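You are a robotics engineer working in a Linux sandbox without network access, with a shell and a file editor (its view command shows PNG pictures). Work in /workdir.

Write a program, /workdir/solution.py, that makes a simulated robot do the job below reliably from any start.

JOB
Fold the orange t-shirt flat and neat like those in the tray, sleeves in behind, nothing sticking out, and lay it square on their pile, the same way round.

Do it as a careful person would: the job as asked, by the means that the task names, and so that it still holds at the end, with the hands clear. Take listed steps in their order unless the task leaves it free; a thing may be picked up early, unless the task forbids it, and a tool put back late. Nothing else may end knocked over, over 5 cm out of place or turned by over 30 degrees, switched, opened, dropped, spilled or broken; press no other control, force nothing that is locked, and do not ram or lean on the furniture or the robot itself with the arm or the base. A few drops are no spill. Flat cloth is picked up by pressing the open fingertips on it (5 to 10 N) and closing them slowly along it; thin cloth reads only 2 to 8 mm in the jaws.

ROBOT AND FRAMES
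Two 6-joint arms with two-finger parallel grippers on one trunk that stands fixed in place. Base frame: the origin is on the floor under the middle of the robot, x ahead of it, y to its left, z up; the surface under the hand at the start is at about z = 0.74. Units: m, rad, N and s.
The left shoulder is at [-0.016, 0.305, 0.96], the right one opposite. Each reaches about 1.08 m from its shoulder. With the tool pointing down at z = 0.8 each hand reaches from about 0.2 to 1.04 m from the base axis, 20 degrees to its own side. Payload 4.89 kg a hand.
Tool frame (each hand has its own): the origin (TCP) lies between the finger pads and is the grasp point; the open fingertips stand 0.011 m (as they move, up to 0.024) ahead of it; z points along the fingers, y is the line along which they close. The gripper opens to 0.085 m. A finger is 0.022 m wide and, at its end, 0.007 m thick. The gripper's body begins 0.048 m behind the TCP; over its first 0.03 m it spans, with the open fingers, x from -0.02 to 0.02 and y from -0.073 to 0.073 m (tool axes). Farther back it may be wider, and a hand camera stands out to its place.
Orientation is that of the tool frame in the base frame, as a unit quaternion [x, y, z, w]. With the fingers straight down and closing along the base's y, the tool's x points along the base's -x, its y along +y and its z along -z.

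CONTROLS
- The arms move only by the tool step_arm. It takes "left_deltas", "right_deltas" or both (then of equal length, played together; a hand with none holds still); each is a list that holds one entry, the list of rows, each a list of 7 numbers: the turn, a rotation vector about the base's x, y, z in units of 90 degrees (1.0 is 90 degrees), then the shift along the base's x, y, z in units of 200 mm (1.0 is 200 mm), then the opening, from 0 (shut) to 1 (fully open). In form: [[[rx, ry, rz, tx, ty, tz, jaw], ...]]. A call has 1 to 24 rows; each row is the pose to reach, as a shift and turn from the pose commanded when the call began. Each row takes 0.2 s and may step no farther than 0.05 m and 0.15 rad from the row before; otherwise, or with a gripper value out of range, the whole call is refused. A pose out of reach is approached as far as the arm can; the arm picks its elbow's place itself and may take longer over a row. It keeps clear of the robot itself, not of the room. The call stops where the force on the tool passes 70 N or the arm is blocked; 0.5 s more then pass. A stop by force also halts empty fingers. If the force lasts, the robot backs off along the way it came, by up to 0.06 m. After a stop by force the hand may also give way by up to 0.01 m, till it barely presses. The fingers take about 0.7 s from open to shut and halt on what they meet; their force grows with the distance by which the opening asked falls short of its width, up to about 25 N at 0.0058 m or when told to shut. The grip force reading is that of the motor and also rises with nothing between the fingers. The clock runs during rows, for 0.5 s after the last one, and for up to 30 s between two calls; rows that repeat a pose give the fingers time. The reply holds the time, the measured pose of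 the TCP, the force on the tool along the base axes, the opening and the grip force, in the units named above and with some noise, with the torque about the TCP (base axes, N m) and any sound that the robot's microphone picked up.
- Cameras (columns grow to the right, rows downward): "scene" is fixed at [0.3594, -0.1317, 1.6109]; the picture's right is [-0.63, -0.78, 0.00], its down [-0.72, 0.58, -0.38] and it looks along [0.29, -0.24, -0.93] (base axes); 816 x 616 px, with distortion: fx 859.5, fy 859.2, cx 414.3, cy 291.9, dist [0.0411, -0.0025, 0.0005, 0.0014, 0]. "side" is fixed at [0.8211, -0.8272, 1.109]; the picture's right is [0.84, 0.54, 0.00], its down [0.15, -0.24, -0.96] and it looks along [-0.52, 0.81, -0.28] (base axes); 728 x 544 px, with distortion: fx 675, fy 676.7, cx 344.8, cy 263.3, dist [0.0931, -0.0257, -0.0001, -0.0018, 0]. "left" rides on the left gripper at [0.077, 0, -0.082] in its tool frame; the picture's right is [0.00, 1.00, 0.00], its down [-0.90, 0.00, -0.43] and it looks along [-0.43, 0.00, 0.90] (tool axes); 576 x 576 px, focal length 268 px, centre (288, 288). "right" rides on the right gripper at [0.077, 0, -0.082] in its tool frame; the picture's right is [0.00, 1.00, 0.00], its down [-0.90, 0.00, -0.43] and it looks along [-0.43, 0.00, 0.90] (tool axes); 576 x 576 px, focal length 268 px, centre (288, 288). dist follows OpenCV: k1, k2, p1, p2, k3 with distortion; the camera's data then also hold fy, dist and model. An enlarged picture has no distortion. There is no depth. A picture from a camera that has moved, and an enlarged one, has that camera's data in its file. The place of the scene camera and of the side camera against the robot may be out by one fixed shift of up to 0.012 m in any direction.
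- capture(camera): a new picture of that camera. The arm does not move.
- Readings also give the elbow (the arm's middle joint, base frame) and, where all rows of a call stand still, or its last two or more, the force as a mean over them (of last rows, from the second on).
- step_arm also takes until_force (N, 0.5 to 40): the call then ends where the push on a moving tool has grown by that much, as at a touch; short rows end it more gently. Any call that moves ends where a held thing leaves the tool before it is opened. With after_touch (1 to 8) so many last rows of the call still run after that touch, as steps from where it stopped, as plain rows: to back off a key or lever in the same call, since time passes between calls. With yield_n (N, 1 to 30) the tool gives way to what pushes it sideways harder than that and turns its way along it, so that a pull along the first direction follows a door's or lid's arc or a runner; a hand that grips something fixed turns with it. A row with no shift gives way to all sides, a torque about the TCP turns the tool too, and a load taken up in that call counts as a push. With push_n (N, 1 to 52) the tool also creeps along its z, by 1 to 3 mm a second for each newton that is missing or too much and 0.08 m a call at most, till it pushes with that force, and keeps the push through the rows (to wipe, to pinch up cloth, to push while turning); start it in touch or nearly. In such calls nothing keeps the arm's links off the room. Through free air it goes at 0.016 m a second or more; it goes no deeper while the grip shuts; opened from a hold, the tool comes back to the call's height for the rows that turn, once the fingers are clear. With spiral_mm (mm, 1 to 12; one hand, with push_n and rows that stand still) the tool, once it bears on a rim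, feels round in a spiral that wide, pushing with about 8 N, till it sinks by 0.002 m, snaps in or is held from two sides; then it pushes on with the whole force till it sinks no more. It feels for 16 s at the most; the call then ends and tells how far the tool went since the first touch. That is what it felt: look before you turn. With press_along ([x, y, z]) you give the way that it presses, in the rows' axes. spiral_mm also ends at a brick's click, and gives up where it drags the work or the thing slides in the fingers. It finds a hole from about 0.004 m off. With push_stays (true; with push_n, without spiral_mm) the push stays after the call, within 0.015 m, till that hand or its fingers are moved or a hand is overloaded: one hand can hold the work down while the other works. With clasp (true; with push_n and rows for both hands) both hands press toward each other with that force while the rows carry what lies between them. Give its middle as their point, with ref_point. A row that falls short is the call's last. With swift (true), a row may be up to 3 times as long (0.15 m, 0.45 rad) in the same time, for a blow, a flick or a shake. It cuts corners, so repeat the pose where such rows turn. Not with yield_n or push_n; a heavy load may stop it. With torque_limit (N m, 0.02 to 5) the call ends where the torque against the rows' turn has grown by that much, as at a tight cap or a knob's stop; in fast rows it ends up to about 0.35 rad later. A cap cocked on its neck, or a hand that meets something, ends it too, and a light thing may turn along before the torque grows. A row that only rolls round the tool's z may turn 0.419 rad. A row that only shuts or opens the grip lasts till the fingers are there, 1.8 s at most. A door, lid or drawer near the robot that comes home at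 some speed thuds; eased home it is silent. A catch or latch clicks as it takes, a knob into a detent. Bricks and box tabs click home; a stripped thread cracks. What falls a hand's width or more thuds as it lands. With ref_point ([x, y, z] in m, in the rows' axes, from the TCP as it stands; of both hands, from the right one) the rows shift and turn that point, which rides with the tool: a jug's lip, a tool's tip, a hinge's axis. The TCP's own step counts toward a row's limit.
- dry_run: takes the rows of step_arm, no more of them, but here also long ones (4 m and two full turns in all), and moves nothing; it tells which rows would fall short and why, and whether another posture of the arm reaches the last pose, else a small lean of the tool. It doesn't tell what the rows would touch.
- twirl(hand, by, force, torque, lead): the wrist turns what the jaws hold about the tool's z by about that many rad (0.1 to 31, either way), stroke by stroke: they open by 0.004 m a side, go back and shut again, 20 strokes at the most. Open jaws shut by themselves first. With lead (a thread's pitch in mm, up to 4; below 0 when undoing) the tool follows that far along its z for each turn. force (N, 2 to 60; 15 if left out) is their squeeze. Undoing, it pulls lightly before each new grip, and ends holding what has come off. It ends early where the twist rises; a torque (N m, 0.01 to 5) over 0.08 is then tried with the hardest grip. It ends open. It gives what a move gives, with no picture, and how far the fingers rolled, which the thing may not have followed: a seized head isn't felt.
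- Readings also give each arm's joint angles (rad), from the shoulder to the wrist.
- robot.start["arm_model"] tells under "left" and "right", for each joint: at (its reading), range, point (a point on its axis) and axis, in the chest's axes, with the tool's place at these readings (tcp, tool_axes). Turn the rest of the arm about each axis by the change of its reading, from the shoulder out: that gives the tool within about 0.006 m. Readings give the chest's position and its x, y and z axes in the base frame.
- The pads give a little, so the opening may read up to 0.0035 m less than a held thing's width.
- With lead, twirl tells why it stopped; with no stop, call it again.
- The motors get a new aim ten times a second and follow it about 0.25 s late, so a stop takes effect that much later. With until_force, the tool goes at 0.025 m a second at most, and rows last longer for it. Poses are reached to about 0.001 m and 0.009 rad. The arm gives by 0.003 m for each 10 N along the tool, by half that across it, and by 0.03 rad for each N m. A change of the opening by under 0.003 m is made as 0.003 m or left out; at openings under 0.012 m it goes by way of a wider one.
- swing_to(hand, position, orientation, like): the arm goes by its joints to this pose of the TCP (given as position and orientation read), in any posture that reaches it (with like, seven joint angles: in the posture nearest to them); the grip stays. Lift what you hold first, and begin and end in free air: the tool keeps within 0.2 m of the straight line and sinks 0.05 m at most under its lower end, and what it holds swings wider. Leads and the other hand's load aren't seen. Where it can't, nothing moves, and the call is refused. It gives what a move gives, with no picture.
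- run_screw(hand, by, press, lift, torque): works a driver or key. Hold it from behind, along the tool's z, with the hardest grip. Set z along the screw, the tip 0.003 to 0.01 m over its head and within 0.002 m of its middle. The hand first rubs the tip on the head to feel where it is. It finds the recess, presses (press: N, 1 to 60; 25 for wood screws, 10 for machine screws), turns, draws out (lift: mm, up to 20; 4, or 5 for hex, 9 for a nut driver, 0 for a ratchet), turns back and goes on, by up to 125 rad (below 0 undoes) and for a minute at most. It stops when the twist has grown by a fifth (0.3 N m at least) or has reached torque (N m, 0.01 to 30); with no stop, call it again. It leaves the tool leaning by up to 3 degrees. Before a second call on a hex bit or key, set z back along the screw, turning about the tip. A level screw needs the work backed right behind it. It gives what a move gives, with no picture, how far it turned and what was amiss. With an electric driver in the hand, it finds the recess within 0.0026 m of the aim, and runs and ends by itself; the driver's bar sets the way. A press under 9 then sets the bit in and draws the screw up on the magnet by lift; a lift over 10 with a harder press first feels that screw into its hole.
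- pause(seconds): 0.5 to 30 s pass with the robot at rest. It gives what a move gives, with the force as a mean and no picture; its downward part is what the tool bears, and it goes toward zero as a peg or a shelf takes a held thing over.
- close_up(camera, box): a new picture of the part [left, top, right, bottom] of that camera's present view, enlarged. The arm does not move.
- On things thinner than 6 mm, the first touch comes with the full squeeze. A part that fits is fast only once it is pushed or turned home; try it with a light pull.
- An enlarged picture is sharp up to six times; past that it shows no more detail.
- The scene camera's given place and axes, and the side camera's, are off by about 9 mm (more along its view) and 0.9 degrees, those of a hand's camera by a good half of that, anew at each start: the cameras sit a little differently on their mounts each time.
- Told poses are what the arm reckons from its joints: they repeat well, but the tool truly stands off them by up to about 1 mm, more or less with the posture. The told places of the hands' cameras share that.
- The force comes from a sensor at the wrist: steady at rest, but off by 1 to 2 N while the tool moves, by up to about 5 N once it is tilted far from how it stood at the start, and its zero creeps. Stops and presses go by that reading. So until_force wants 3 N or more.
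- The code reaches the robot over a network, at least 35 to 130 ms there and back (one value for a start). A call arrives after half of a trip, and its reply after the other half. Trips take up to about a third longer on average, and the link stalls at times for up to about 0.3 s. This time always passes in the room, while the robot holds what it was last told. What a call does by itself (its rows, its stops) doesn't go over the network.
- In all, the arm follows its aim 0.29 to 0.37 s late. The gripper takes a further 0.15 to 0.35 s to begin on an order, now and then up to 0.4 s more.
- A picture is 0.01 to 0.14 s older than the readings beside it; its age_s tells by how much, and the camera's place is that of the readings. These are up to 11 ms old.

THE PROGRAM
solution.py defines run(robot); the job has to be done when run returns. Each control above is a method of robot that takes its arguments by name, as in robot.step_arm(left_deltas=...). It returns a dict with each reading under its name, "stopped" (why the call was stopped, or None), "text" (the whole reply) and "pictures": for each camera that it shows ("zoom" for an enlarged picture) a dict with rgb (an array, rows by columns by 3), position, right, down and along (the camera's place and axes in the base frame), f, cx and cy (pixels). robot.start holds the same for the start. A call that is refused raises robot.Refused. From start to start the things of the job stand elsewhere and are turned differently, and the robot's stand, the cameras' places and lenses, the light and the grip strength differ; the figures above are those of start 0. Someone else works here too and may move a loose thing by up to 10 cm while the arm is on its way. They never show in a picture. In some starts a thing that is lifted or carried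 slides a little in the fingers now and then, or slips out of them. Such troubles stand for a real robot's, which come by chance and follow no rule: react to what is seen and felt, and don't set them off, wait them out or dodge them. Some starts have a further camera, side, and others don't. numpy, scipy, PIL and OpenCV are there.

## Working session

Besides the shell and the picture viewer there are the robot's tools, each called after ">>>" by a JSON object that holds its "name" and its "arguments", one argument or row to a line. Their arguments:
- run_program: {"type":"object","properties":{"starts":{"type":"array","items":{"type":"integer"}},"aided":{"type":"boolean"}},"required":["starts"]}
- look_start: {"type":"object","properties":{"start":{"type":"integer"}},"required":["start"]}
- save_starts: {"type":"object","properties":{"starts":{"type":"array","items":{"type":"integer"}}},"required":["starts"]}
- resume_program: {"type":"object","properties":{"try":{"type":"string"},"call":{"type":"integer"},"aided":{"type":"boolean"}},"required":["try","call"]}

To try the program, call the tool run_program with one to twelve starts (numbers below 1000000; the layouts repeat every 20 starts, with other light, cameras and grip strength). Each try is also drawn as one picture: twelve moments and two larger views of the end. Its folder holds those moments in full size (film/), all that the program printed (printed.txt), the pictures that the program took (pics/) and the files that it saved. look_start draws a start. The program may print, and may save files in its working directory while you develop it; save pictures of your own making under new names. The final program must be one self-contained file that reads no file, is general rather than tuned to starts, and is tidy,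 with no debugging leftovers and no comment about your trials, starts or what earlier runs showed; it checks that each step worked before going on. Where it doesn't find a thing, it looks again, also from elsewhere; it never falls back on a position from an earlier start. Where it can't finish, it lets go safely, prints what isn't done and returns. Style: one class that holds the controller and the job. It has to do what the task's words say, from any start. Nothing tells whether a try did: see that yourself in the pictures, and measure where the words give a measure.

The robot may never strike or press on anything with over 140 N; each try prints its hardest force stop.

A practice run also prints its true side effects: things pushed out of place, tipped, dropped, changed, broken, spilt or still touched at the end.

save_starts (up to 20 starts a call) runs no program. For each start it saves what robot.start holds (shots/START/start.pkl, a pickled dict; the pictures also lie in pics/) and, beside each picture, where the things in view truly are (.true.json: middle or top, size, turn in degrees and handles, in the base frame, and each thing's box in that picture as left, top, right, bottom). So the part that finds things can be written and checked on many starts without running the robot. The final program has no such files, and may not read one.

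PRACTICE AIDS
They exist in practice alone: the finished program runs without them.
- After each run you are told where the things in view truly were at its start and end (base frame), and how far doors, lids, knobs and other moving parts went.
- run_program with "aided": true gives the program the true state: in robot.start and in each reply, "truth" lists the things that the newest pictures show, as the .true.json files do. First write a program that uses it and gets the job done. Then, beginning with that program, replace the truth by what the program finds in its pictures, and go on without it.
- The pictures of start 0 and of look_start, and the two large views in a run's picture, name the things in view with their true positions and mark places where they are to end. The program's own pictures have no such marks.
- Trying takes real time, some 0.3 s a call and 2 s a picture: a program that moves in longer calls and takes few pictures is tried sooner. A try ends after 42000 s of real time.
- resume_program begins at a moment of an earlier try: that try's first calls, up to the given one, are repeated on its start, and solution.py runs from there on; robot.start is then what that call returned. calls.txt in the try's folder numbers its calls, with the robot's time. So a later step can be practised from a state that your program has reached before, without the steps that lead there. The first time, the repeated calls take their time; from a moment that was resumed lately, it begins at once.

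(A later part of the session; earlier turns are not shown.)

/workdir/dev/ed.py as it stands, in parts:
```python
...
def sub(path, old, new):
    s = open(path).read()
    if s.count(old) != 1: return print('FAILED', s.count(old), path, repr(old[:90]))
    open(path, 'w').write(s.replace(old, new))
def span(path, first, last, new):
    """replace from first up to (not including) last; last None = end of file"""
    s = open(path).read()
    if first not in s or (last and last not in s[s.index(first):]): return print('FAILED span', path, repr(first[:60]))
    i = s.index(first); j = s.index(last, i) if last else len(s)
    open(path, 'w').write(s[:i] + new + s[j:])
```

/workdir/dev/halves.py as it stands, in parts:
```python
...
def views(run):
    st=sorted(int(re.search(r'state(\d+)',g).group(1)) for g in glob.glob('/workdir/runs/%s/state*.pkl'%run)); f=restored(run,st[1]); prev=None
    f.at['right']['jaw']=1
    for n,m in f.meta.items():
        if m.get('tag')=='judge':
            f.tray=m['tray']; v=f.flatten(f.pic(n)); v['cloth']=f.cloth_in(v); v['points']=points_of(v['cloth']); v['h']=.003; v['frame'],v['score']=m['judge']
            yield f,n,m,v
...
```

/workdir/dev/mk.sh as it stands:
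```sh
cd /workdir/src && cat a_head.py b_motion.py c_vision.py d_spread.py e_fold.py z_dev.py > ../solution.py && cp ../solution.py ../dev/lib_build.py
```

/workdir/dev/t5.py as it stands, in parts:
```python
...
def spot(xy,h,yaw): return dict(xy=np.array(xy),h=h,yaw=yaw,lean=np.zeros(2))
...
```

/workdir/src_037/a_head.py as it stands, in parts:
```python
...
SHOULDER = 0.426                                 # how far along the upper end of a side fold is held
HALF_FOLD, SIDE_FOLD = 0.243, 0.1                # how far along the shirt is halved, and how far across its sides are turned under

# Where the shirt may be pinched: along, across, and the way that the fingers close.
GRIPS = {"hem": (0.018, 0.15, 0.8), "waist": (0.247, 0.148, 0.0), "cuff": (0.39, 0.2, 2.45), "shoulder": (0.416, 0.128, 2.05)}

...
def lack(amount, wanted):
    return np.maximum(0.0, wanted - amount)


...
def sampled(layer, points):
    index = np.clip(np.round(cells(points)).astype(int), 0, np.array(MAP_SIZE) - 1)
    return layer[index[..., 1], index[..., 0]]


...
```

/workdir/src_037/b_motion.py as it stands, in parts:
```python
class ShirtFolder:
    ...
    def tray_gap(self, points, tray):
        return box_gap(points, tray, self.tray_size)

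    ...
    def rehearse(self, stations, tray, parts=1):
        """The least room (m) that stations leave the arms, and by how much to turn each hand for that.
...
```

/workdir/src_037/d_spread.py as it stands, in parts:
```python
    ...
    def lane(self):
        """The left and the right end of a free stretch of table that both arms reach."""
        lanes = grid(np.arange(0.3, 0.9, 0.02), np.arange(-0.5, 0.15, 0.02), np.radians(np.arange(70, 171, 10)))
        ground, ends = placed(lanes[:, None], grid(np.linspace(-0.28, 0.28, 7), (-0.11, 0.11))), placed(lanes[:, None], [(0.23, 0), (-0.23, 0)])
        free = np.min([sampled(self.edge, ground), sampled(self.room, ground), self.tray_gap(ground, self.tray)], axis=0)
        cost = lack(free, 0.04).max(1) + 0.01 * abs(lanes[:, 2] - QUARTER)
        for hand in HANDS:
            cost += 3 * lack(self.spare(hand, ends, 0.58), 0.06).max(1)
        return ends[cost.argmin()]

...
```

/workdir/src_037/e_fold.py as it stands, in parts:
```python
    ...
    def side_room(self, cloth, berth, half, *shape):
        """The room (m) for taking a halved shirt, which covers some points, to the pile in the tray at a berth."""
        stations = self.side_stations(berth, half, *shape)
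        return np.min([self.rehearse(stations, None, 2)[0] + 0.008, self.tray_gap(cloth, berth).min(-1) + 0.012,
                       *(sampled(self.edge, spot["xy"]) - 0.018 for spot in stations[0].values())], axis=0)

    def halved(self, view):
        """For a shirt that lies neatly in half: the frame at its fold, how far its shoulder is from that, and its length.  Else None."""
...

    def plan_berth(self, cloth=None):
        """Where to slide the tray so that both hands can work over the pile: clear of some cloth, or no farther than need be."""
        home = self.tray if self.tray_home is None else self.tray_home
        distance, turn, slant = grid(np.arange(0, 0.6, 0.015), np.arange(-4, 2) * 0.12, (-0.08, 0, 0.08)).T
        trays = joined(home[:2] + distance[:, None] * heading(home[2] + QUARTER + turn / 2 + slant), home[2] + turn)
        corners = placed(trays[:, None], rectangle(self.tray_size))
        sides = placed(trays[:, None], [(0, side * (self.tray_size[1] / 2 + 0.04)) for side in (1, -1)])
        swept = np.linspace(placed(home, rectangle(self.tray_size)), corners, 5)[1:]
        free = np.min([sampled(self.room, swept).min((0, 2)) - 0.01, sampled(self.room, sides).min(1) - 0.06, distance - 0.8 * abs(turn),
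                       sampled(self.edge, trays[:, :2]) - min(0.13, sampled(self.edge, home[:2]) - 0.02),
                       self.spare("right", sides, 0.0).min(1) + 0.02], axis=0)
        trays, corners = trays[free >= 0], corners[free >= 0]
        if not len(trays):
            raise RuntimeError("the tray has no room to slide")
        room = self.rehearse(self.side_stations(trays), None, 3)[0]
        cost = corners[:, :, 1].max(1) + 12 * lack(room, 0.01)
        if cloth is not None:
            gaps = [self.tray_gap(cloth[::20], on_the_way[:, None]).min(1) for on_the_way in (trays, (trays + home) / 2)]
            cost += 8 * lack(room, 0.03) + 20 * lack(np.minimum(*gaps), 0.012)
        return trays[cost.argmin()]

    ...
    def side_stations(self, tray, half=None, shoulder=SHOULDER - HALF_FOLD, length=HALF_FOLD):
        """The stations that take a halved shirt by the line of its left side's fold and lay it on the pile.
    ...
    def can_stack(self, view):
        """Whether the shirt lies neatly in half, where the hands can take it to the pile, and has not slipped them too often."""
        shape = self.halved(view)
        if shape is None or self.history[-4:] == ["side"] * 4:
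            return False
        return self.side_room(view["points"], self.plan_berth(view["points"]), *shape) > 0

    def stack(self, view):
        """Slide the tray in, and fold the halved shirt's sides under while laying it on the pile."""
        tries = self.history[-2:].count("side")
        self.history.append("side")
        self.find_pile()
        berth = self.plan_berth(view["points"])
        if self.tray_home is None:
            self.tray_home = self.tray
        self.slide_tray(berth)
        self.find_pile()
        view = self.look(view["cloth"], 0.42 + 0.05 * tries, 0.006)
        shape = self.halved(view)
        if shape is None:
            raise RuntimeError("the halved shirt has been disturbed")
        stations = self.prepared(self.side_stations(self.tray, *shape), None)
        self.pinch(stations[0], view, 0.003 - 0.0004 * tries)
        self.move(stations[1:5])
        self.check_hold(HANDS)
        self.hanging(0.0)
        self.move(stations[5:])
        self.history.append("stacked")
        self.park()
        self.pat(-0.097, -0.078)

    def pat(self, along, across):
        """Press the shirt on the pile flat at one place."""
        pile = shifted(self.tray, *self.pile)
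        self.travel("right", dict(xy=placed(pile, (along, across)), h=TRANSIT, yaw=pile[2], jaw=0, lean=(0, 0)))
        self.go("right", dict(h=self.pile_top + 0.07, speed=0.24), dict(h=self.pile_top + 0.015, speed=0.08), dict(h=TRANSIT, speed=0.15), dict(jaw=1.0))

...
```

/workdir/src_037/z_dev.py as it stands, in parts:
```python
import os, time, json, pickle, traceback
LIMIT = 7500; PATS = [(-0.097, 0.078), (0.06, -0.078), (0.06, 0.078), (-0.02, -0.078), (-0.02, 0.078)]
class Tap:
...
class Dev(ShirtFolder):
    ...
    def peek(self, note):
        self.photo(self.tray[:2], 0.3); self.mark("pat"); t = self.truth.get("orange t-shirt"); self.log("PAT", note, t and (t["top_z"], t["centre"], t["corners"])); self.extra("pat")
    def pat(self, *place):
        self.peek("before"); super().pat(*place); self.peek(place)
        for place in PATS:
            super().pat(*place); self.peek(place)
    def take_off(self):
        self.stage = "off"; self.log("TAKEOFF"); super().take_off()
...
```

```bash
cd /workdir && for r in runs/037_start*; do echo "$r: $(tail -n 3 $r/printed.txt | head -n 2 | tr '\n' ' ' | cut -c1-250)"; done; grep -E "TROUBLE|CHOSE|OPEN|STACK" runs/037_start423/log.txt | cut -c1-130; cat dev/t8.py; cat dev/ed.py; cat dev/simall.sh
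```

```text
runs/037_start420: tips ends cuff+hem tips ends shoulder+shoulder tips ends cuff+cuff hem+hem shoulder+shoulder waist+waist side stacked 
runs/037_start422: tips ends cuff+hem cuff+cuff hem+hem shoulder+shoulder waist+waist waist+waist side stacked 
runs/037_start423: OUT OF TIME tips tips tips tips ends cuff+hem tips tips tips ends cuff+hem tips ends cuff+hem shoulder+shoulder hem+hem tips tips ends cuff+hem tips tips tips tips 
runs/037_start424: tips ends cuff+cuff cuff+hem waist+waist side stacked 
runs/037_start427: tips ends cuff+cuff hem+hem waist+waist side stacked 
runs/037_start428: tips ends cuff+hem cuff+hem waist+waist side stacked 
runs/037_start430: tips ends cuff+hem hem+hem waist+waist side stacked 
runs/037_start431: tips ends cuff+cuff hem+hem waist+waist side stacked 
runs/037_start432: tips ends shoulder+shoulder tips ends cuff+cuff hem+hem waist+waist side stacked 
runs/037_start435: tips ends cuff+hem tips ends cuff+hem cuff+cuff waist+waist side stacked 
runs/037_start437: tips ends cuff+cuff hem+hem waist+waist tips ends cuff+cuff waist+waist side stacked 
runs/037_start439: tips ends hem+hem shoulder+shoulder tips ends cuff+hem shoulder+shoulder hem+hem waist+waist side stacked 
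[ 105.6   155] CHOSE nothing
[ 105.6   155] OPEN
[ 160.9   896] CHOSE nothing
[ 160.9   896] TROUBLE there is no room to lay the shirt out
[ 185.9  1114] CHOSE nothing
[ 185.9  1114] OPEN
[ 208.9  1239] TROUBLE a move was stopped: stopped in row 5 (right hand): the held thing left the tool; the commanded pose is now 
[ 228.0  1273] CHOSE nothing
[ 228.0  1273] OPEN
[ 282.0  1696] CHOSE nothing
[ 282.0  1696] TROUBLE there is no room to lay the shirt out
[ 305.7  1879] CHOSE nothing
[ 305.7  1879] OPEN
[ 358.4  2147] CHOSE ends cost 1.48 from 164 end [ 0.36 -0.32] line 100 drag 190
[ 401.0  2616] CHOSE cuff and hem cost 2.36 from 136 end [ 0.44 -0.24] line 90 drag 180
[ 453.3  2871] CHOSE nothing
[ 453.3  2871] OPEN
[ 506.8  3101] CHOSE nothing
[ 506.8  3101] TROUBLE there is no room to lay the shirt out
[ 530.8  3200] CHOSE nothing
[ 530.8  3200] OPEN
[ 583.1  3567] CHOSE nothing
[ 583.1  3567] TROUBLE there is no room to lay the shirt out
[ 607.5  3721] CHOSE nothing
[ 607.5  3721] OPEN
[ 661.0  4027] CHOSE ends cost 1.49 from 168 end [ 0.36 -0.32] line 100 drag 190
[ 700.2  4348] CHOSE cuff and hem cost 3.76 from 146 end [ 0.44 -0.24] line 90 drag 180
[ 754.1  4553] CHOSE nothing
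[ 754.1  4553] OPEN
[ 807.0  4753] CHOSE ends cost 1.57 from 169 end [ 0.36 -0.3 ] line 100 drag 190
[ 848.3  4984] CHOSE cuff and hem cost 3.93 from 67 end [ 0.44 -0.24] line 90 drag 180
[ 901.1  5197] CHOSE shoulder and shoulder cost 2.84 from 199 end [ 0.82 -0.2 ] line 100 drag 10
[ 953.4  5388] CHOSE hem and hem cost 2.77 from 99 end [ 0.44 -0.28] line 100 drag 190
[ 966.6  5396] TROUBLE the shirt has moved
[ 977.2  5417] CHOSE nothing
[ 977.2  5417] OPEN
[1032.1  5655] CHOSE nothing
[1032.1  5655] TROUBLE there is no room to lay the shirt out
[1055.6  5746] CHOSE nothing
[1055.6  5746] OPEN
[1109.7  6003] CHOSE ends cost 1.50 from 169 end [ 0.36 -0.32] line 100 drag 190
[1148.5  6253] CHOSE cuff and hem cost 3.69 from 139 end [ 0.44 -0.24] line 90 drag 180
[1202.0  6464] CHOSE nothing
[1202.0  6464] OPEN
[1255.7  6660] CHOSE nothing
[1255.7  6660] TROUBLE there is no room to lay the shirt out
[1278.6  6759] CHOSE nothing
[1278.6  6759] OPEN
[1332.8  6996] CHOSE nothing
[1332.8  6996] TROUBLE there is no room to lay the shirt out
[1358.0  7102] CHOSE nothing
[1358.0  7102] OPEN
[1412.8  7323] CHOSE nothing
[1412.8  7323] TROUBLE there is no room to lay the shirt out
[1438.7  7430] CHOSE nothing
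[1438.7  7430] OPEN
[1492.2  7624] CHOSE nothing
[1492.2  7624] TROUBLE there is no room to lay the shirt out
from halves import *
for run in sorted(os.listdir('/workdir/runs')):
    if not run.startswith('036'): continue
    st=sorted(int(re.search(r'state(\d+)',g).group(1)) for g in glob.glob('/workdir/runs/%s/state*.pkl'%run)); f=restored(run,st[1]); b=f.plan_berth(); out=[]
    for sense in (1,-1):
        ends,costs=f.half_places(sense); 
        for i in np.argsort(costs)[:1]:
            e=ends[i]; out.append('%+d %.2f %.2f %3.0f c%.2f edge %.3f'%(sense,*e[:2],np.degrees(e[2]),costs[i],sampled(f.edge,placed(e,[(.155,0),(-.155,0)])).min()))
    top=points_of(f.edge>0)
    print(run[9:],'tray',np.round(f.tray,2),'berth',np.round(b,2),'left %.2f near %.2f'%(top[:,1].max(),top[:,0].min()),' | '.join(out))
"""edit helpers: each edit is applied on its own and failures are listed, not fatal"""
A, B, C, D, E, Z = ('/workdir/src/%s.py' % n for n in ('a_head', 'b_motion', 'c_vision', 'd_spread', 'e_fold', 'z_dev'))
def sub(path, old, new):
    s = open(path).read()
    if s.count(old) != 1: return print('FAILED', s.count(old), path, repr(old[:90]))
    open(path, 'w').write(s.replace(old, new))
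def span(path, first, last, new):
    """replace from first up to (not including) last; last None = end of file"""
    s = open(path).read()
    if first not in s or (last and last not in s[s.index(first):]): return print('FAILED span', path, repr(first[:60]))
    i = s.index(first); j = s.index(last, i) if last else len(s)
    open(path, 'w').write(s[:i] + new + s[j:])
cd /workdir; o=${1:-0}
(timeout 560 python3 dev/sim.py $(seq $o 2 $((o+19))) > /tmp/a.txt 2>&1 &  timeout 560 python3 dev/sim.py $(seq $((o+1)) 2 $((o+19))) > /tmp/b.txt 2>&1; wait); cat /tmp/a.txt /tmp/b.txt | sort -n | sed 's/shoulder/sh/g' | cut -c1-330
```

```bash
cd /workdir && cat dev/sim.py | head -n 220; cat dev/halves.py; cat dev/truths.py; cat dev/finals.py
```

```text
"""Kinematic stand-in with a drawn table and a scripted shirt; exercises code paths, planners and row limits."""
import pickle, json, glob, numpy as np, sys, importlib.util, os, cv2, time
from scipy.spatial.transform import Rotation as Rot
spec = importlib.util.spec_from_file_location('s', '/workdir/solution.py'); S = importlib.util.module_from_spec(spec); spec.loader.exec_module(S)
sys.path.insert(0, '/workdir/dev')
def maps(k):
    m = pickle.load(open('/workdir/dev/maps.pkl', 'rb'))[k]
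    return {n: np.unpackbits(v)[:S.MAP_SIZE[0] * S.MAP_SIZE[1]].reshape(S.MAP_SIZE[::-1]) > 0 for n, v in m.items()}
def heap(k):
    for f in glob.glob(f'/workdir/shots/{k}/pics/*.true.json'):
        for t in json.load(open(f))['things']:
            if t['name'] == 'orange t-shirt': return np.array(t['centre'][:2])
def rect(a, b): return S.rectangle(np.array([a, b]))
def disc(c, r): return np.array(c) + r * S.heading(np.arange(0, 6.28, 0.3))
OR, WH = (215, 110, 50), (240, 235, 230)
def printed(frame): return [(S.placed(frame, disc((.34, 0), .04)), WH), (S.placed(frame, rect(.012, .125) + (.282, 0)), WH)]
def tee(frame, up):
    return [(S.placed(frame, S.mirrored(S.HEM_AND_SIDE + S.SLEEVE[1:] + S.YOKE[1:])), OR)] + (printed(frame) if up else [])
TUBS = {}
for k in range(20):
    t = S.ShirtFolder.box(S.hulls(S.patches(maps(k)['things'])[:1]), 0.0, 'tub')[0]
    if not any(x['name'] == 'wash tub' for f in glob.glob(f'/workdir/shots/{k}/pics/*.true.json') for x in json.load(open(f))['things']): TUBS[k] = t
class Fake:
    class Refused(Exception): pass
    def __init__(self, k):
        self.start = pickle.load(open(f'/workdir/shots/{k}/start.pkl', 'rb')); self.s = dict(self.start); m = maps(k)
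        self.top, self.things = m['top'], S.hulls([p for p in S.patches(m['things']) if cv2.contourArea(p) * S.CELL ** 2 > 0.01])
        self.tray = S.ShirtFolder.box(m['tray'], 0.0, 'tray')[0]; self.home = self.tray.copy(); self.shirt = [(disc(heap(k), 0.1), OR)]; self.worst = {}; self.packet = []
        self.tub = next(np.array([*t['centre'][:2], np.radians(t['yaw'] + 90)]) for f in glob.glob(f'/workdir/shots/{k}/pics/*.true.json') for t in json.load(open(f))['things'] if t['name'] == 'wash tub') if k not in TUBS else TUBS[k]; self.tub0 = self.tub.copy()
    def draw(self):
        im = np.zeros((*S.MAP_SIZE[::-1], 3), np.uint8); im[:] = (150, 135, 125)
        im[self.top] = (135, 145, 130); rim = np.zeros_like(im); tub = S.drawn(S.placed(self.tub, rect(.3, .23))); im[tub] = rim[tub] = (101, 140, 200); im[S.drawn(S.placed(self.tray, rect(.32, .27)))] = (200, 170, 115)
        for poly, col in self.shirt: im[S.drawn(poly)] = col
        top = np.zeros_like(im); top[S.drawn(S.placed(self.tray, rect(.244, .215)))] = OR
        for poly, col in printed(S.shifted(self.tray, -.345)): top[S.drawn(poly)] = col
        return im, top, rim
    def step_arm(self, left_deltas=None, right_deltas=None, swift=False, **kw):
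        k = 3 if swift else 1; self.s['stopped'] = None
        assert not (swift and 'push_n' in kw)
        for h, d in (('left', left_deltas), ('right', right_deltas)):
            if d is None: continue
            json.dumps(d); rows = np.array(d[0]); assert 1 <= len(rows) <= 24 and 0 <= rows[:, 6].min() and rows[:, 6].max() <= 1
            p = np.vstack([[0, 0, 0], rows[:, 3:6] * 0.2]); R = Rot.from_rotvec(np.vstack([[0, 0, 0], rows[:, :3] * np.pi / 2]))
            assert np.linalg.norm(np.diff(p, axis=0), axis=1).max() <= 0.05 * k, ('step', h, np.linalg.norm(np.diff(p, axis=0), axis=1))
            assert (R[1:] * R[:-1].inv()).magnitude().max() <= 0.15 * k, ('turn', h, (R[1:] * R[:-1].inv()).magnitude())
            pos = np.array(self.s[h + '_position']) + p[-1]
            ground = 0.81 if S.box_gap(pos[:2], self.tray, np.array([.22, .2])) < 0 else 0.764
            if 'until_force' in kw and pos[2] < ground - 0.01: pos[2] = ground; self.s['stopped'] = 'touch'
            elif kw.get('until_force') == 3: pos = pos - 0.6 * p[-1]; self.s['stopped'] = 'touch'
            for q, r in zip(np.array(self.s[h + '_position']) + p[1:], R[1:] * Rot.from_quat(self.s[h + '_orientation'])):
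                b = np.array([0.06, 0.42 if h == 'left' else -0.42, 0.96]); w = q - 0.242 * r.apply([0, 0, 1]); D = np.linalg.norm((w - b)[:2])
                pan = np.arctan2(*(w - b)[1::-1]) - S.INWARD[h] * np.arcsin(min(1, .134 / D)); et = np.array([-np.sin(pan), np.cos(pan), 0])
                l = np.cross(et, r.apply([0, 0, 1])); l /= np.linalg.norm(l); span = np.linalg.norm(w + .1 * l - S.INWARD[h] * .134 * et - b)
                q6 = abs(np.arctan2(np.cross(l, r.apply([1, 0, 0])) @ r.apply([0, 0, 1]), l @ r.apply([1, 0, 0])))
                for key, v in (('far', span - .815), ('near', .13 - span), ('inner', .15 - D), ('q6', q6 - 3.0)):
                    if v > 0 and v > self.worst.get((key, h[0], self.dev.stage), 0): self.worst[key, h[0], self.dev.stage] = round(float(v), 3)
            self.s[h + '_position'] = list(pos); self.s[h + '_orientation'] = list((R[-1] * Rot.from_quat(self.s[h + '_orientation'])).as_quat())
            self.s[h + '_width'] = max(rows[-1, 6] * 0.085, 0.006); n = len(rows)
        (a, ra), (b, rb) = (self.dev.balls(h, self.dev.at[h]) for h in S.HANDS)
        gap = (S.length_of(a[:, None] - b) - ra[:, None] - rb)[:-1, :-1].min()
        if gap < 0.0: self.worst['gap', self.dev.calls + 1] = round(float(gap), 3)
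        self.s['time'] += 0.2 * n + 0.8
        return dict(self.s)
    def capture(self, camera):
        if camera not in S.HANDS: return dict(pictures={camera: self.start['pictures'][camera]})
        R = Rot.from_quat(self.s[camera + '_orientation']); e = np.array(self.s[camera + '_position']) + R.apply([0.077, 0, -0.082])
        p = dict(position=e, right=R.apply([0, 1, 0]), down=R.apply([-.903, 0, -.4295]), along=R.apply([-.4295, 0, .903]), f=267.6, cx=288., cy=288.)
        out = None
        for im, z in zip(self.draw(), (0.743, 0.786, 0.825)):
            H = np.array([[p['f'], 0, 287.5], [0, p['f'], 287.5], [0, 0, 1]]) @ np.array([p['right'], p['down'], p['along']]) @ [[0, -S.CELL, S.FAR - e[0]], [-S.CELL, 0, S.LEFT - e[1]], [0, 0, z - e[2]]]
            w = cv2.warpPerspective(im, H, (576, 576)); out = w if out is None else np.where(w[..., :1] > 100, w, out)
        return dict(pictures={camera: dict(p, rgb=np.clip(out + np.random.normal(0, 1.5, out.shape), 0, 255).astype(np.uint8))})
    def pause(self, seconds): return dict(self.s)
REDO = int(os.environ.get('REDO', 0))
def script(fake, rng):
    D = S.Dev; D.save = False
    class T(D):
        def draw_out(self, hand, start, end, low):
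            D.draw_out(self, hand, start, end, low)
            fake.shirt = [(S.placed(S.joined(end, S.bearing(start - end)), [(0, 0), (.3, .07), (.43, 0), (.25, -.07)]), OR)]
        def chose(self, cost, *rest):
            if len(self.history) > 8 + 12 * REDO: raise SystemError('long')
            D.chose(self, cost, *rest); self.cost = cost
        def lay(self, name, hold, end, sense, *rest):
            last = self.history[-1]; D.lay(self, name, hold, end, sense, *rest); name = 'apex' if last == 'ends' else name.replace('waist and ', ''); f = S.shifted(end, 0, 0, sense * S.QUARTER); note = ''
            if name == 'ends': fake.shirt = [(S.placed(f, [(0, .25), (0, -.25), (-.08, -.2), (-.27, 0), (-.1, .2)]), OR)]
            elif name == 'apex':
                kind, fake.up = rng.choice(['hem', 'hem', 'side', 'edis']), rng.random() < .5
                fake.frame = {'hem': S.shifted(f, .02, 0, np.pi), 'side': S.shifted(f, -.16, .2, -np.pi / 2), 'edis': S.shifted(f, -.16, -.2, np.pi / 2)}[kind]
                fake.shirt = tee(fake.frame, fake.up); note = kind
            else:
                line = S.between(*(S.within(fake.frame, hold['spots'][h]['xy']) for h in ('right', 'left')))
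                reaches = S.within(line, S.mirrored(S.BODY))[:, 1]; bulk = np.sign(reaches[abs(reaches).argmax()])
                if name == 'waist': bulk = np.sign(S.within(line, (.4, 0))[1])
                flip = sense == bulk; fake.up = fake.up != flip
                pts = S.placed(end, S.within(line, [(0, 0), (1, 0)]) * (1, -1 if flip else 1))
                fake.frame = S.joined(pts[0], S.bearing(pts[1] - pts[0])); fake.shirt = tee(fake.frame, fake.up)
                if name == 'waist':
                    fake.shirt[0] = (S.placed(fake.frame, S.mirrored([(.241, 0), (.241, .175), (.27, .18), (.3, .21), (.38, .2)] + S.YOKE)), OR)
            fake.story.append('%s%s%s%.0f(%.1f)' % (name.replace(' and ', '+'), note, '' if name == 'ends' else '^' if fake.up else '_', np.degrees(S.wrap(f[2])), self.cost))
        def fit_shirt(self, view):
            D.fit_shirt(self, view); im, top, _ = fake.draw(); im = np.where(top[..., :1] > 0, top, im)[..., ::-1].copy()
            for h, col in (('left', (0, 0, 255)), ('right', (0, 160, 0))):
                for r in (.31, .926, 1.05): cv2.circle(im, tuple(S.cells(self.shoulder[h][:2]).astype(int).tolist()), int(r / S.CELL), col, 1)
            cv2.putText(im, '%s %s' % (self.number, fake.story[-1].replace('shoulder', 'sh') if fake.story else ''), (10, 130), 0, 1.3, (0, 0, 0), 3)
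            cv2.imwrite('s%02d.jpg' % len(glob.glob('s*.jpg')), im[90:580, 50:780])
            if self.history[-1:] == ['ends']: fake.frame, fake.up = view['frame'], rng.random() < .5
        def move(self, stations, **options):
            out = D.move(self, stations, **options)
            if len(stations) == 7 and stations[0].get('right', {}).get('h') == -0.008: self.pushed = True
            return out
        def find_tray(self):
            if getattr(self, 'pushed', False): fake.tray = self.tray.copy(); self.pushed = False; fake.story.append('push')
            return D.find_tray(self)
        def stack(self, view):
            D.stack(self, view); fake.shirt = []; fake.story.append('STACKED')
        def faults(self):
            out = D.faults(self); return out + (REDO and self.history.count('stacked') < 2)
        def release(self, hands):
            D.release(self, hands)
            if self.tub is not None and S.length_of(self.tub[:2] - fake.tub[:2]) > 0.02: fake.tub = self.tub.copy(); fake.story.append('tub')
        def open_up(self, view):
            if self.history.count("tips") > 1 + REDO: raise SystemError("loop")
            D.open_up(self, view)
        def __init__(self, robot): fake.dev = self; D.__init__(self, robot)
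    return T
if __name__ == '__main__':
    D0 = S.Dev
    for k in map(int, sys.argv[1:]):
        os.makedirs(f'/tmp/f_start{k}', exist_ok=True); os.chdir(f'/tmp/f_start{k}'); t = time.time(); os.system('rm -f s*.jpg')
        f = Fake(k % 20); f.story = []; S.Dev = D0; S.Dev = script(f, np.random.default_rng(k)); S.print = lambda *a, **kw: print(*a, **kw) if kw or 'CRASH' in a else None; S.run(f)
        tr = [l.split('TROUBLE')[1].strip() for l in open('log.txt') if 'TROUBLE' in l]
        print(k, 't %.0f cpu %.0f' % (f.s['time'], time.time() - t), *f.story[:14], f.worst or '', tr[:4] or '', np.round(f.tray - f.home, 3), flush=True)
"""measures after each waist lay: python3 dev/halves.py runs.."""
from why import *
import re,glob
def views(run):
    st=sorted(int(re.search(r'state(\d+)',g).group(1)) for g in glob.glob('/workdir/runs/%s/state*.pkl'%run)); f=restored(run,st[1]); prev=None
    f.at['right']['jaw']=1
    for n,m in f.meta.items():
        if m.get('tag')=='judge':
            f.tray=m['tray']; v=f.flatten(f.pic(n)); v['cloth']=f.cloth_in(v); v['points']=points_of(v['cloth']); v['h']=.003; v['frame'],v['score']=m['judge']
            yield f,n,m,v
def land(log,half):
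    x,y,d=map(float,re.search(r'CHOSE waist.*end \[ *(\S+) +(\S+) *\] line \S+ drag (\S+)',log).groups()); e=np.array([x,y,np.radians(d)])
    return np.round(within(e,half[:2]),3),round(float(np.degrees(wrap(half[2]-e[2]-np.pi))),1)
if __name__=='__main__':
  for run in sys.argv[1:]:
    last=None
    for f,n,m,view in views(run):
        log=open(f.dir+'/log.txt').read().split('PIC %d judge'%n)[0].split('ADVANCE')[-2]
        if 'CHOSE waist' not in log: continue
        frame=f.print_frame(view,view['cloth'])
        if frame is None: print(run,n,'no print'); continue
        local, across = within(frame, view["points"]), np.arange(-0.12, 0.13, 0.02)
        fold = np.array([f.extent(local, 0, v)[0] for v in across]); slope, middle = np.polyfit(across, fold, 1)
        half = shifted(shifted(frame, EMBLEM + 0.04, 0, -slope), middle - EMBLEM - 0.04); local = f.cloth_within(view, half, 0.235)
        length = max(f.extent(local, 0, v)[1] for v in across[1:-1]); t=m['truth']['orange t-shirt']; hem=within(half,np.array(t['own_corners'][:2]+[t['neck']])[:,:2])
        print(run[9:],n,'OK ' if f.halved(view) else 'rej','slope %.2f std %.4f mid %.3f len %.3f'%(slope,np.std(fold-slope*across),middle,length),'sides',np.round(f.extent(local,1,.03),3),'edge',np.round(sampled(f.edge,placed(half,[(0,.17),(0,-.17)])),2),'hem',np.round(hem*1000).astype(int).tolist(),'land',land(log,half))
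"""true packet against the true pile: python3 dev/truths.py runs"""
from why import *
for run in sys.argv[1:]:
    f=folder(run); ms=[m for m in f.meta.values() if m.get('tag')=='final' and 'frame' in m and m['truth'].get('orange t-shirt')]
    if not ms: print(run,'-'); continue
    m=ms[-1]; s=m['truth']['orange t-shirt']; t=next((q['truth']['folded club shirt'] for q in ms[::-1] if 'folded club shirt' in q['truth']),None)
    fr=m['frame'] if t is None else np.array([*t['centre'][:2],m['frame'][2]+wrap(np.radians(t['yaw'])-m['frame'][2],QUARTER)])
    c=within(fr,np.array(s['corners'])[:,:2]); c=c[np.argsort(bearing(c))]; mm=lambda a:np.round(np.array(a)*1000).astype(int).tolist()
    print(run[9:],'*' if t is None else ' ','corners',mm(c),'z',mm(np.array(s['corners'])[:,2]-.786),'centre',mm(within(fr,s['centre'][:2])),'neck',mm(within(fr,s['neck'][:2])),'top',s['top_z'],'open',s['lies_open'])
print(t)
"""final packets in the true pile frame: python3 finals.py out runs.."""
from off import *
globals().update({k: v for k, v in vars(S).items() if not k.startswith('__')})
ims=[]
for run in sys.argv[2:]:
    f=folder(run); ns=[m['n'] for m in f.meta.values() if m.get('tag')=='final' and m['cam']=='right']
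    if not ns: continue
    n=ns[0] if os.environ.get('FIRST') else ns[-2]; m=f.meta[n]; t=m['truth'].get('folded club shirt'); f.mount=m['mount']
    fr=m['frame'] if t is None else np.array([*t['centre'][:2],m['frame'][2]+wrap(np.radians(t['yaw'])-m['frame'][2],QUARTER)])
    im,to=in_frame(f,f.pic(n),fr,0.0008,(-.17,.17,-.15,.15),0.06)
    for d,c in ((0,(0,255,0)),(.03,(0,0,255)),(-.05,(255,0,0))): cv2.polylines(im,[to(rectangle(np.array([.244,.215])+d))],True,c,1)
    s=m['truth'].get('orange t-shirt')
    if s:
        for p in to(within(fr,np.array(s['corners'])[:,:2])): cv2.circle(im,tuple(p.tolist()),4,(255,255,0),-1)
        for p in to(within(fr,np.array(s['own_corners']+[s['neck']])[:,:2])): cv2.circle(im,tuple(p.tolist()),3,(255,0,255),-1)
    cv2.putText(im,'%s top %s'%(run[9:],s and s['top_z']),(5,18),0,.6,(0,0,0),2); ims.append(im)
while len(ims)%4: ims.append(ims[0]*0)
cv2.imwrite(sys.argv[1],np.vstack([np.hstack(ims[i:i+4]) for i in range(0,len(ims),4)]))
```

```bash
cd /workdir && cat dev/why.py | head -n 40; PYTHONPATH=dev:$PYTHONPATH python3 - <<'EOF'
from ed import *
sub(D, "np.radians(np.arange(70, 171, 10)))\n        ground, ends", "np.radians(np.arange(70, 111, 10)))\n        ground, ends")
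sub(A, '"waist": (0.247, 0.148, 0.0)', '"waist": (0.244, 0.148, 0.0)')
sub(A, "HALF_FOLD, SIDE_FOLD = 0.243, 0.1 ", "HALF_FOLD, SIDE_FOLD = 0.241, 0.1 ")
span(E, "    def plan_berth(self, cloth=None):", "        home = self.tray if", '''    def plan_berth(self, cloth=None, *shape):
        """Where to slide the tray so that both hands can work over the pile: no farther than need be, or to suit a halved shirt."""
''')
sub(E, """            cost += 8 * lack(room, 0.03) + 20 * lack(np.minimum(*gaps), 0.012)
""", """            cost += 8 * lack(room, 0.03) + 20 * lack(np.minimum(*gaps), 0.012) + 30 * lack(self.side_room(cloth[::20], trays, *shape), 0.008)
""")
sub(E, 'self.tray_gap(cloth, berth).min(-1) + 0.012,', 'self.tray_gap(cloth, berth[..., None, :]).min(-1) + 0.012,')
sub(E, """        return np.min([self.rehearse(stations, None, 2)[0] + 0.008, self.tray_gap(cloth, berth[..., None, :]).min(-1) + 0.012,
                       *(sampled(self.edge, spot["xy"]) - 0.018 for spot in stations[0].values())], axis=0)
""", """        inside = np.minimum(*(sampled(self.edge, spot["xy"]) for spot in stations[0].values()))
        room = np.minimum(self.rehearse(stations, None, 2)[0] + 0.008, self.tray_gap(cloth, berth[..., None, :]).min(-1) + 0.012)
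        return np.minimum(room, inside - 0.018)
""")
sub(E, 'self.plan_berth(view["points"]), *shape) > 0', 'self.plan_berth(view["points"], *shape), *shape) > 0')
sub(E, 'berth = self.plan_berth(view["points"])\n', 'berth = self.plan_berth(view["points"], *self.halved(view))\n')
sub(Z, "; PATS = [(-0.097, 0.078), (0.06, -0.078), (0.06, 0.078), (-0.02, -0.078), (-0.02, 0.078)]", "")
sub(Z, """        self.peek("before"); super().pat(*place); self.peek(place)
        for place in PATS:
            super().pat(*place); self.peek(place)
""", """        self.peek("before"); super().pat(*place); self.peek(place)
""")
EOF
sh dev/mk.sh
cat > dev/t10.py <<'EOF'
from halves import *
import time
for run in sys.argv[1:]:
    for f,n,m,view in views(run):
        log=open(f.dir+'/log.txt').read().split('PIC %d judge'%n)[0].split('ADVANCE')[-2]
        if 'CHOSE waist' not in log: continue
        shape=f.halved(view)
        if shape is None: print(run,n,'rej'); continue
        t=time.time(); b=f.plan_berth(view['points'],*shape); t=time.time()-t
        old=re.search(r'SLIDE .* to (.*)',open(f.dir+'/log.txt').read())
        print(run[9:],n,'berth',np.round(b,3),'room %.3f'%f.side_room(view['points'],b,*shape),'over %.3f'%f.rehearse(f.side_stations(b),None,3)[0],'old',old and old.group(1),'%.1fs'%t)
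EOF
PYTHONPATH=dev:$PYTHONPATH python3 dev/t10.py $(ls runs | grep ^037)
```

```text
from off import *
globals().update({k: v for k, v in vars(S).items() if not k.startswith('__')})
def breakdown(self, stations, tray, parts=3):
    room, turns = self.rehearse(stations, tray, parts); st = self.turned(stations, turns); out = {}; B = {}
    for hand in st[0]:
        path = self.path_of([s[hand] for s in st], parts)
        twist = path['yaw'] - self.reach(hand, path['xy'], 0.0)[0]
        m, radii = self.balls(hand, path); m, radii = m[:, :-1], radii[:-1]; B[hand] = m; xy, height = m[..., :2], m[..., 2] - self.table
        tilt = np.arccos(-self.tool_axes(hand, path)[1][..., 2])
        d = dict(things=(np.hypot(np.maximum(sampled(self.room, xy), 0), np.maximum(height - 0.09, 0)) - radii).min(1), cam=height[:, -1] - radii[-1], spare=self.spare(hand, path['xy'], path['h']),
                 twist=0.1 * (TWIST + 0.1 - abs(twist)), tilt=0.1 * (0.62 + 10 * np.maximum(path['h'], 0) - tilt))
        if tray is not None: d['tray'] = (np.hypot(np.maximum(self.tray_gap(xy, tray), 0), np.maximum(height - 0.03, 0)) - radii).min(1)
        out.update({hand[0] + n: v for n, v in d.items()})
    if len(B) == 2:
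        g = self.gaps(B['left'][None], B['right'][None], radii); out['arms'] = g.min((-2, -1))
        i = out['arms'].argmin(); pair = tuple(map(int, np.unravel_index(g[i].argmin(), g[i].shape)))
    return 'room %.3f ' % room + ' '.join('%s@%.1f %.3f' % (n, v.argmin() / parts, v.min()) + (' L%d-R%d' % pair if n == 'arms' else '') for n, v in out.items() if v.min() < 0.025)
def restored(run, state):
    f = folder(run); saved = pickle.load(open('/workdir/runs/%s/state%d.pkl' % (run, state), 'rb')); top = saved.pop('top'); vars(f).update(saved)
    f.edge = depth_in(np.unpackbits(top)[:MAP_SIZE[0] * MAP_SIZE[1]].reshape(MAP_SIZE[::-1]) > 0); f.room = np.ones_like(f.edge); return f
420 107 berth [ 0.541 -0.353 -0.276] room 0.023 over 0.018 old [ 0.542 -0.369 -0.277] 0.5s
037_start422 78 rej
422 86 berth [ 0.515 -0.353 -0.237] room 0.008 over 0.017 old [ 0.515 -0.354 -0.237] 0.4s
424 63 berth [ 0.531 -0.359 -0.036] room 0.014 over 0.011 old [ 0.532 -0.374 -0.035] 0.6s
427 63 berth [ 0.765 -0.418 -0.576] room 0.025 over 0.020 old [ 0.765 -0.42  -0.576] 0.6s
428 63 berth [ 0.512 -0.417  0.039] room 0.012 over 0.000 old [ 0.607 -0.45  -0.44 ] 0.6s
430 63 berth [ 0.693 -0.417 -0.404] room 0.016 over 0.008 old [ 0.694 -0.416 -0.403] 0.5s
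431 63 berth [ 0.516 -0.381 -0.091] room 0.014 over 0.007 old [ 0.514 -0.366 -0.089] 0.6s
432 81 berth [ 0.738 -0.449 -0.726] room 0.012 over 0.031 old [ 0.738 -0.449 -0.726] 0.5s
435 81 berth [ 0.681 -0.448 -0.54 ] room 0.021 over 0.012 old [ 0.683 -0.448 -0.54 ] 0.7s
437 63 berth [ 0.687 -0.38  -0.461] room -0.007 over 0.025 old [ 0.679 -0.409 -0.459] 0.5s
437 89 berth [ 0.675 -0.408 -0.458] room 0.022 over 0.017 old [ 0.679 -0.409 -0.459] 0.6s
439 97 berth [ 0.766 -0.427 -0.563] room 0.021 over 0.013 old [ 0.775 -0.413 -0.575] 0.6s
```

```bash
cd /workdir && PYTHONPATH=dev:$PYTHONPATH python3 dev/halves.py $(ls runs | grep ^037) | cut -c1-210; PYTHONPATH=dev:$PYTHONPATH python3 dev/truths.py $(ls runs | grep ^037) | cut -c1-420; python3 dev/finals.py view/a.png $(ls runs | grep ^037)
```

```text
420 107 OK  slope 0.01 std 0.0006 mid 0.237 len 0.248 sides [-0.183  0.179] edge [0.12 0.02] hem [[238, 164], [233, -170], [240, -5]] land (array([0.025, 0.004]), 1.5)
422 78 rej slope -0.03 std 0.0037 mid 0.024 len 0.406 sides [-0.173  0.152] edge [0.13 0.35] hem [[23, 155], [46, -154], [341, -4]] land (array([-0.39, -0.02]), -134.5)
422 86 OK  slope -0.04 std 0.0011 mid 0.228 len 0.255 sides [-0.175  0.175] edge [0.17 0.03] hem [[220, 149], [209, -188], [245, -21]] land (array([ 0.019, -0.008]), 1.9)
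424 63 OK  slope 0.02 std 0.0005 mid 0.247 len 0.246 sides [-0.184  0.179] edge [0.18 0.05] hem [[192, 158], [233, -176], [227, 1]] land (array([ 0.02 , -0.001]), 0.1)
427 63 OK  slope -0.02 std 0.0006 mid 0.248 len 0.251 sides [-0.198  0.185] edge [0.21 0.04] hem [[203, 178], [205, -160], [226, -3]] land (array([ 0.022, -0.008]), -0.2)
428 63 OK  slope -0.01 std 0.0006 mid 0.247 len 0.250 sides [-0.175  0.185] edge [0.08 0.14] hem [[198, 168], [219, -133], [219, 15]] land (array([0.016, 0.011]), 0.8)
430 63 OK  slope -0.02 std 0.0005 mid 0.240 len 0.244 sides [-0.184  0.182] edge [0.13 0.02] hem [[226, 185], [227, -154], [234, -7]] land (array([ 0.021, -0.005]), 0.0)
431 63 OK  slope 0.02 std 0.0003 mid 0.250 len 0.256 sides [-0.186  0.18 ] edge [0.29 0.4 ] hem [[202, 165], [210, -166], [218, 7]] land (array([ 0.021, -0.004]), -0.3)
432 81 OK  slope 0.00 std 0.0008 mid 0.252 len 0.235 sides [-0.194  0.179] edge [0.03 0.14] hem [[181, 161], [176, -175], [218, 4]] land (array([ 0.022, -0.003]), -0.5)
435 81 OK  slope -0.01 std 0.0005 mid 0.247 len 0.249 sides [-0.186  0.202] edge [0.03 0.07] hem [[240, 158], [215, -158], [220, 5]] land (array([ 0.013, -0.005]), -0.6)
437 63 OK  slope -0.01 std 0.0004 mid 0.245 len 0.237 sides [-0.183  0.182] edge [0.2  0.03] hem [[194, 169], [212, -178], [223, -3]] land (array([ 0.02 , -0.011]), -0.1)
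437 89 OK  slope 0.03 std 0.0004 mid 0.245 len 0.244 sides [-0.187  0.185] edge [0.02 0.03] hem [[240, 174], [235, -167], [217, -16]] land (array([ 0.019, -0.006]), -0.6)
439 97 OK  slope 0.02 std 0.0005 mid 0.243 len 0.242 sides [-0.184  0.173] edge [0.05 0.03] hem [[228, 170], [215, -155], [229, -16]] land (array([ 0.015, -0.003]), 0.5)
420   corners [[-113, -98], [117, -95], [117, 97], [-120, 89]] z [-2, 12, 6, 12] centre [-6, -3] neck [118, -4] top 0.82 open 0.28
422   corners [[-129, -87], [97, -103], [105, 103], [-123, 94]] z [9, 15, 14, 31] centre [-12, -1] neck [121, -18] top 0.824 open 0.28
037_start423 -
424   corners [[-122, -85], [117, -102], [120, 97], [-121, 96]] z [5, 20, 12, 24] centre [-11, -1] neck [105, -2] top 0.823 open 0.28
427   corners [[-104, -101], [120, -97], [124, 94], [-115, 97]] z [-13, 17, 22, -16] centre [-7, -3] neck [105, 2] top 0.826 open 0.29
428   corners [[-130, -110], [110, -101], [124, 94], [-125, 94]] z [8, 26, 20, 0] centre [-20, -3] neck [90, 4] top 0.817 open 0.3
430   corners [[-123, -102], [113, -99], [119, 96], [-109, 99]] z [9, 11, 20, 32] centre [-9, -5] neck [114, -2] top 0.823 open 0.29
431   corners [[-129, -97], [95, -102], [123, 77], [-134, 93]] z [4, 14, 3, 27] centre [-25, -3] neck [82, 7] top 0.818 open 0.28
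432   corners [[-116, -105], [135, -96], [110, 91], [-110, 98]] z [11, 20, 15, -9] centre [-7, -6] neck [99, -1] top 0.818 open 0.29
435   corners [[-102, -113], [115, -99], [115, 96], [-130, 94]] z [9, 4, 16, 23] centre [-18, -4] neck [94, 10] top 0.831 open 0.28
437   corners [[-133, -105], [111, -102], [116, 95], [-121, 93]] z [-4, 7, 32, 18] centre [-17, -2] neck [94, -16] top 0.822 open 0.3
439   corners [[-126, -99], [109, -100], [113, 98], [-122, 90]] z [5, 15, 8, 0] centre [-12, -6] neck [108, -16] top 0.819 open 0.28
{'name': 'folded club shirt', 'centre': [0.572, -0.866, 0.776], 'size': [0.215, 0.244, 0.021], 'yaw': -94.0, 'tilt': 0, 'foot_top_z': [0.766, 0.786]}
```

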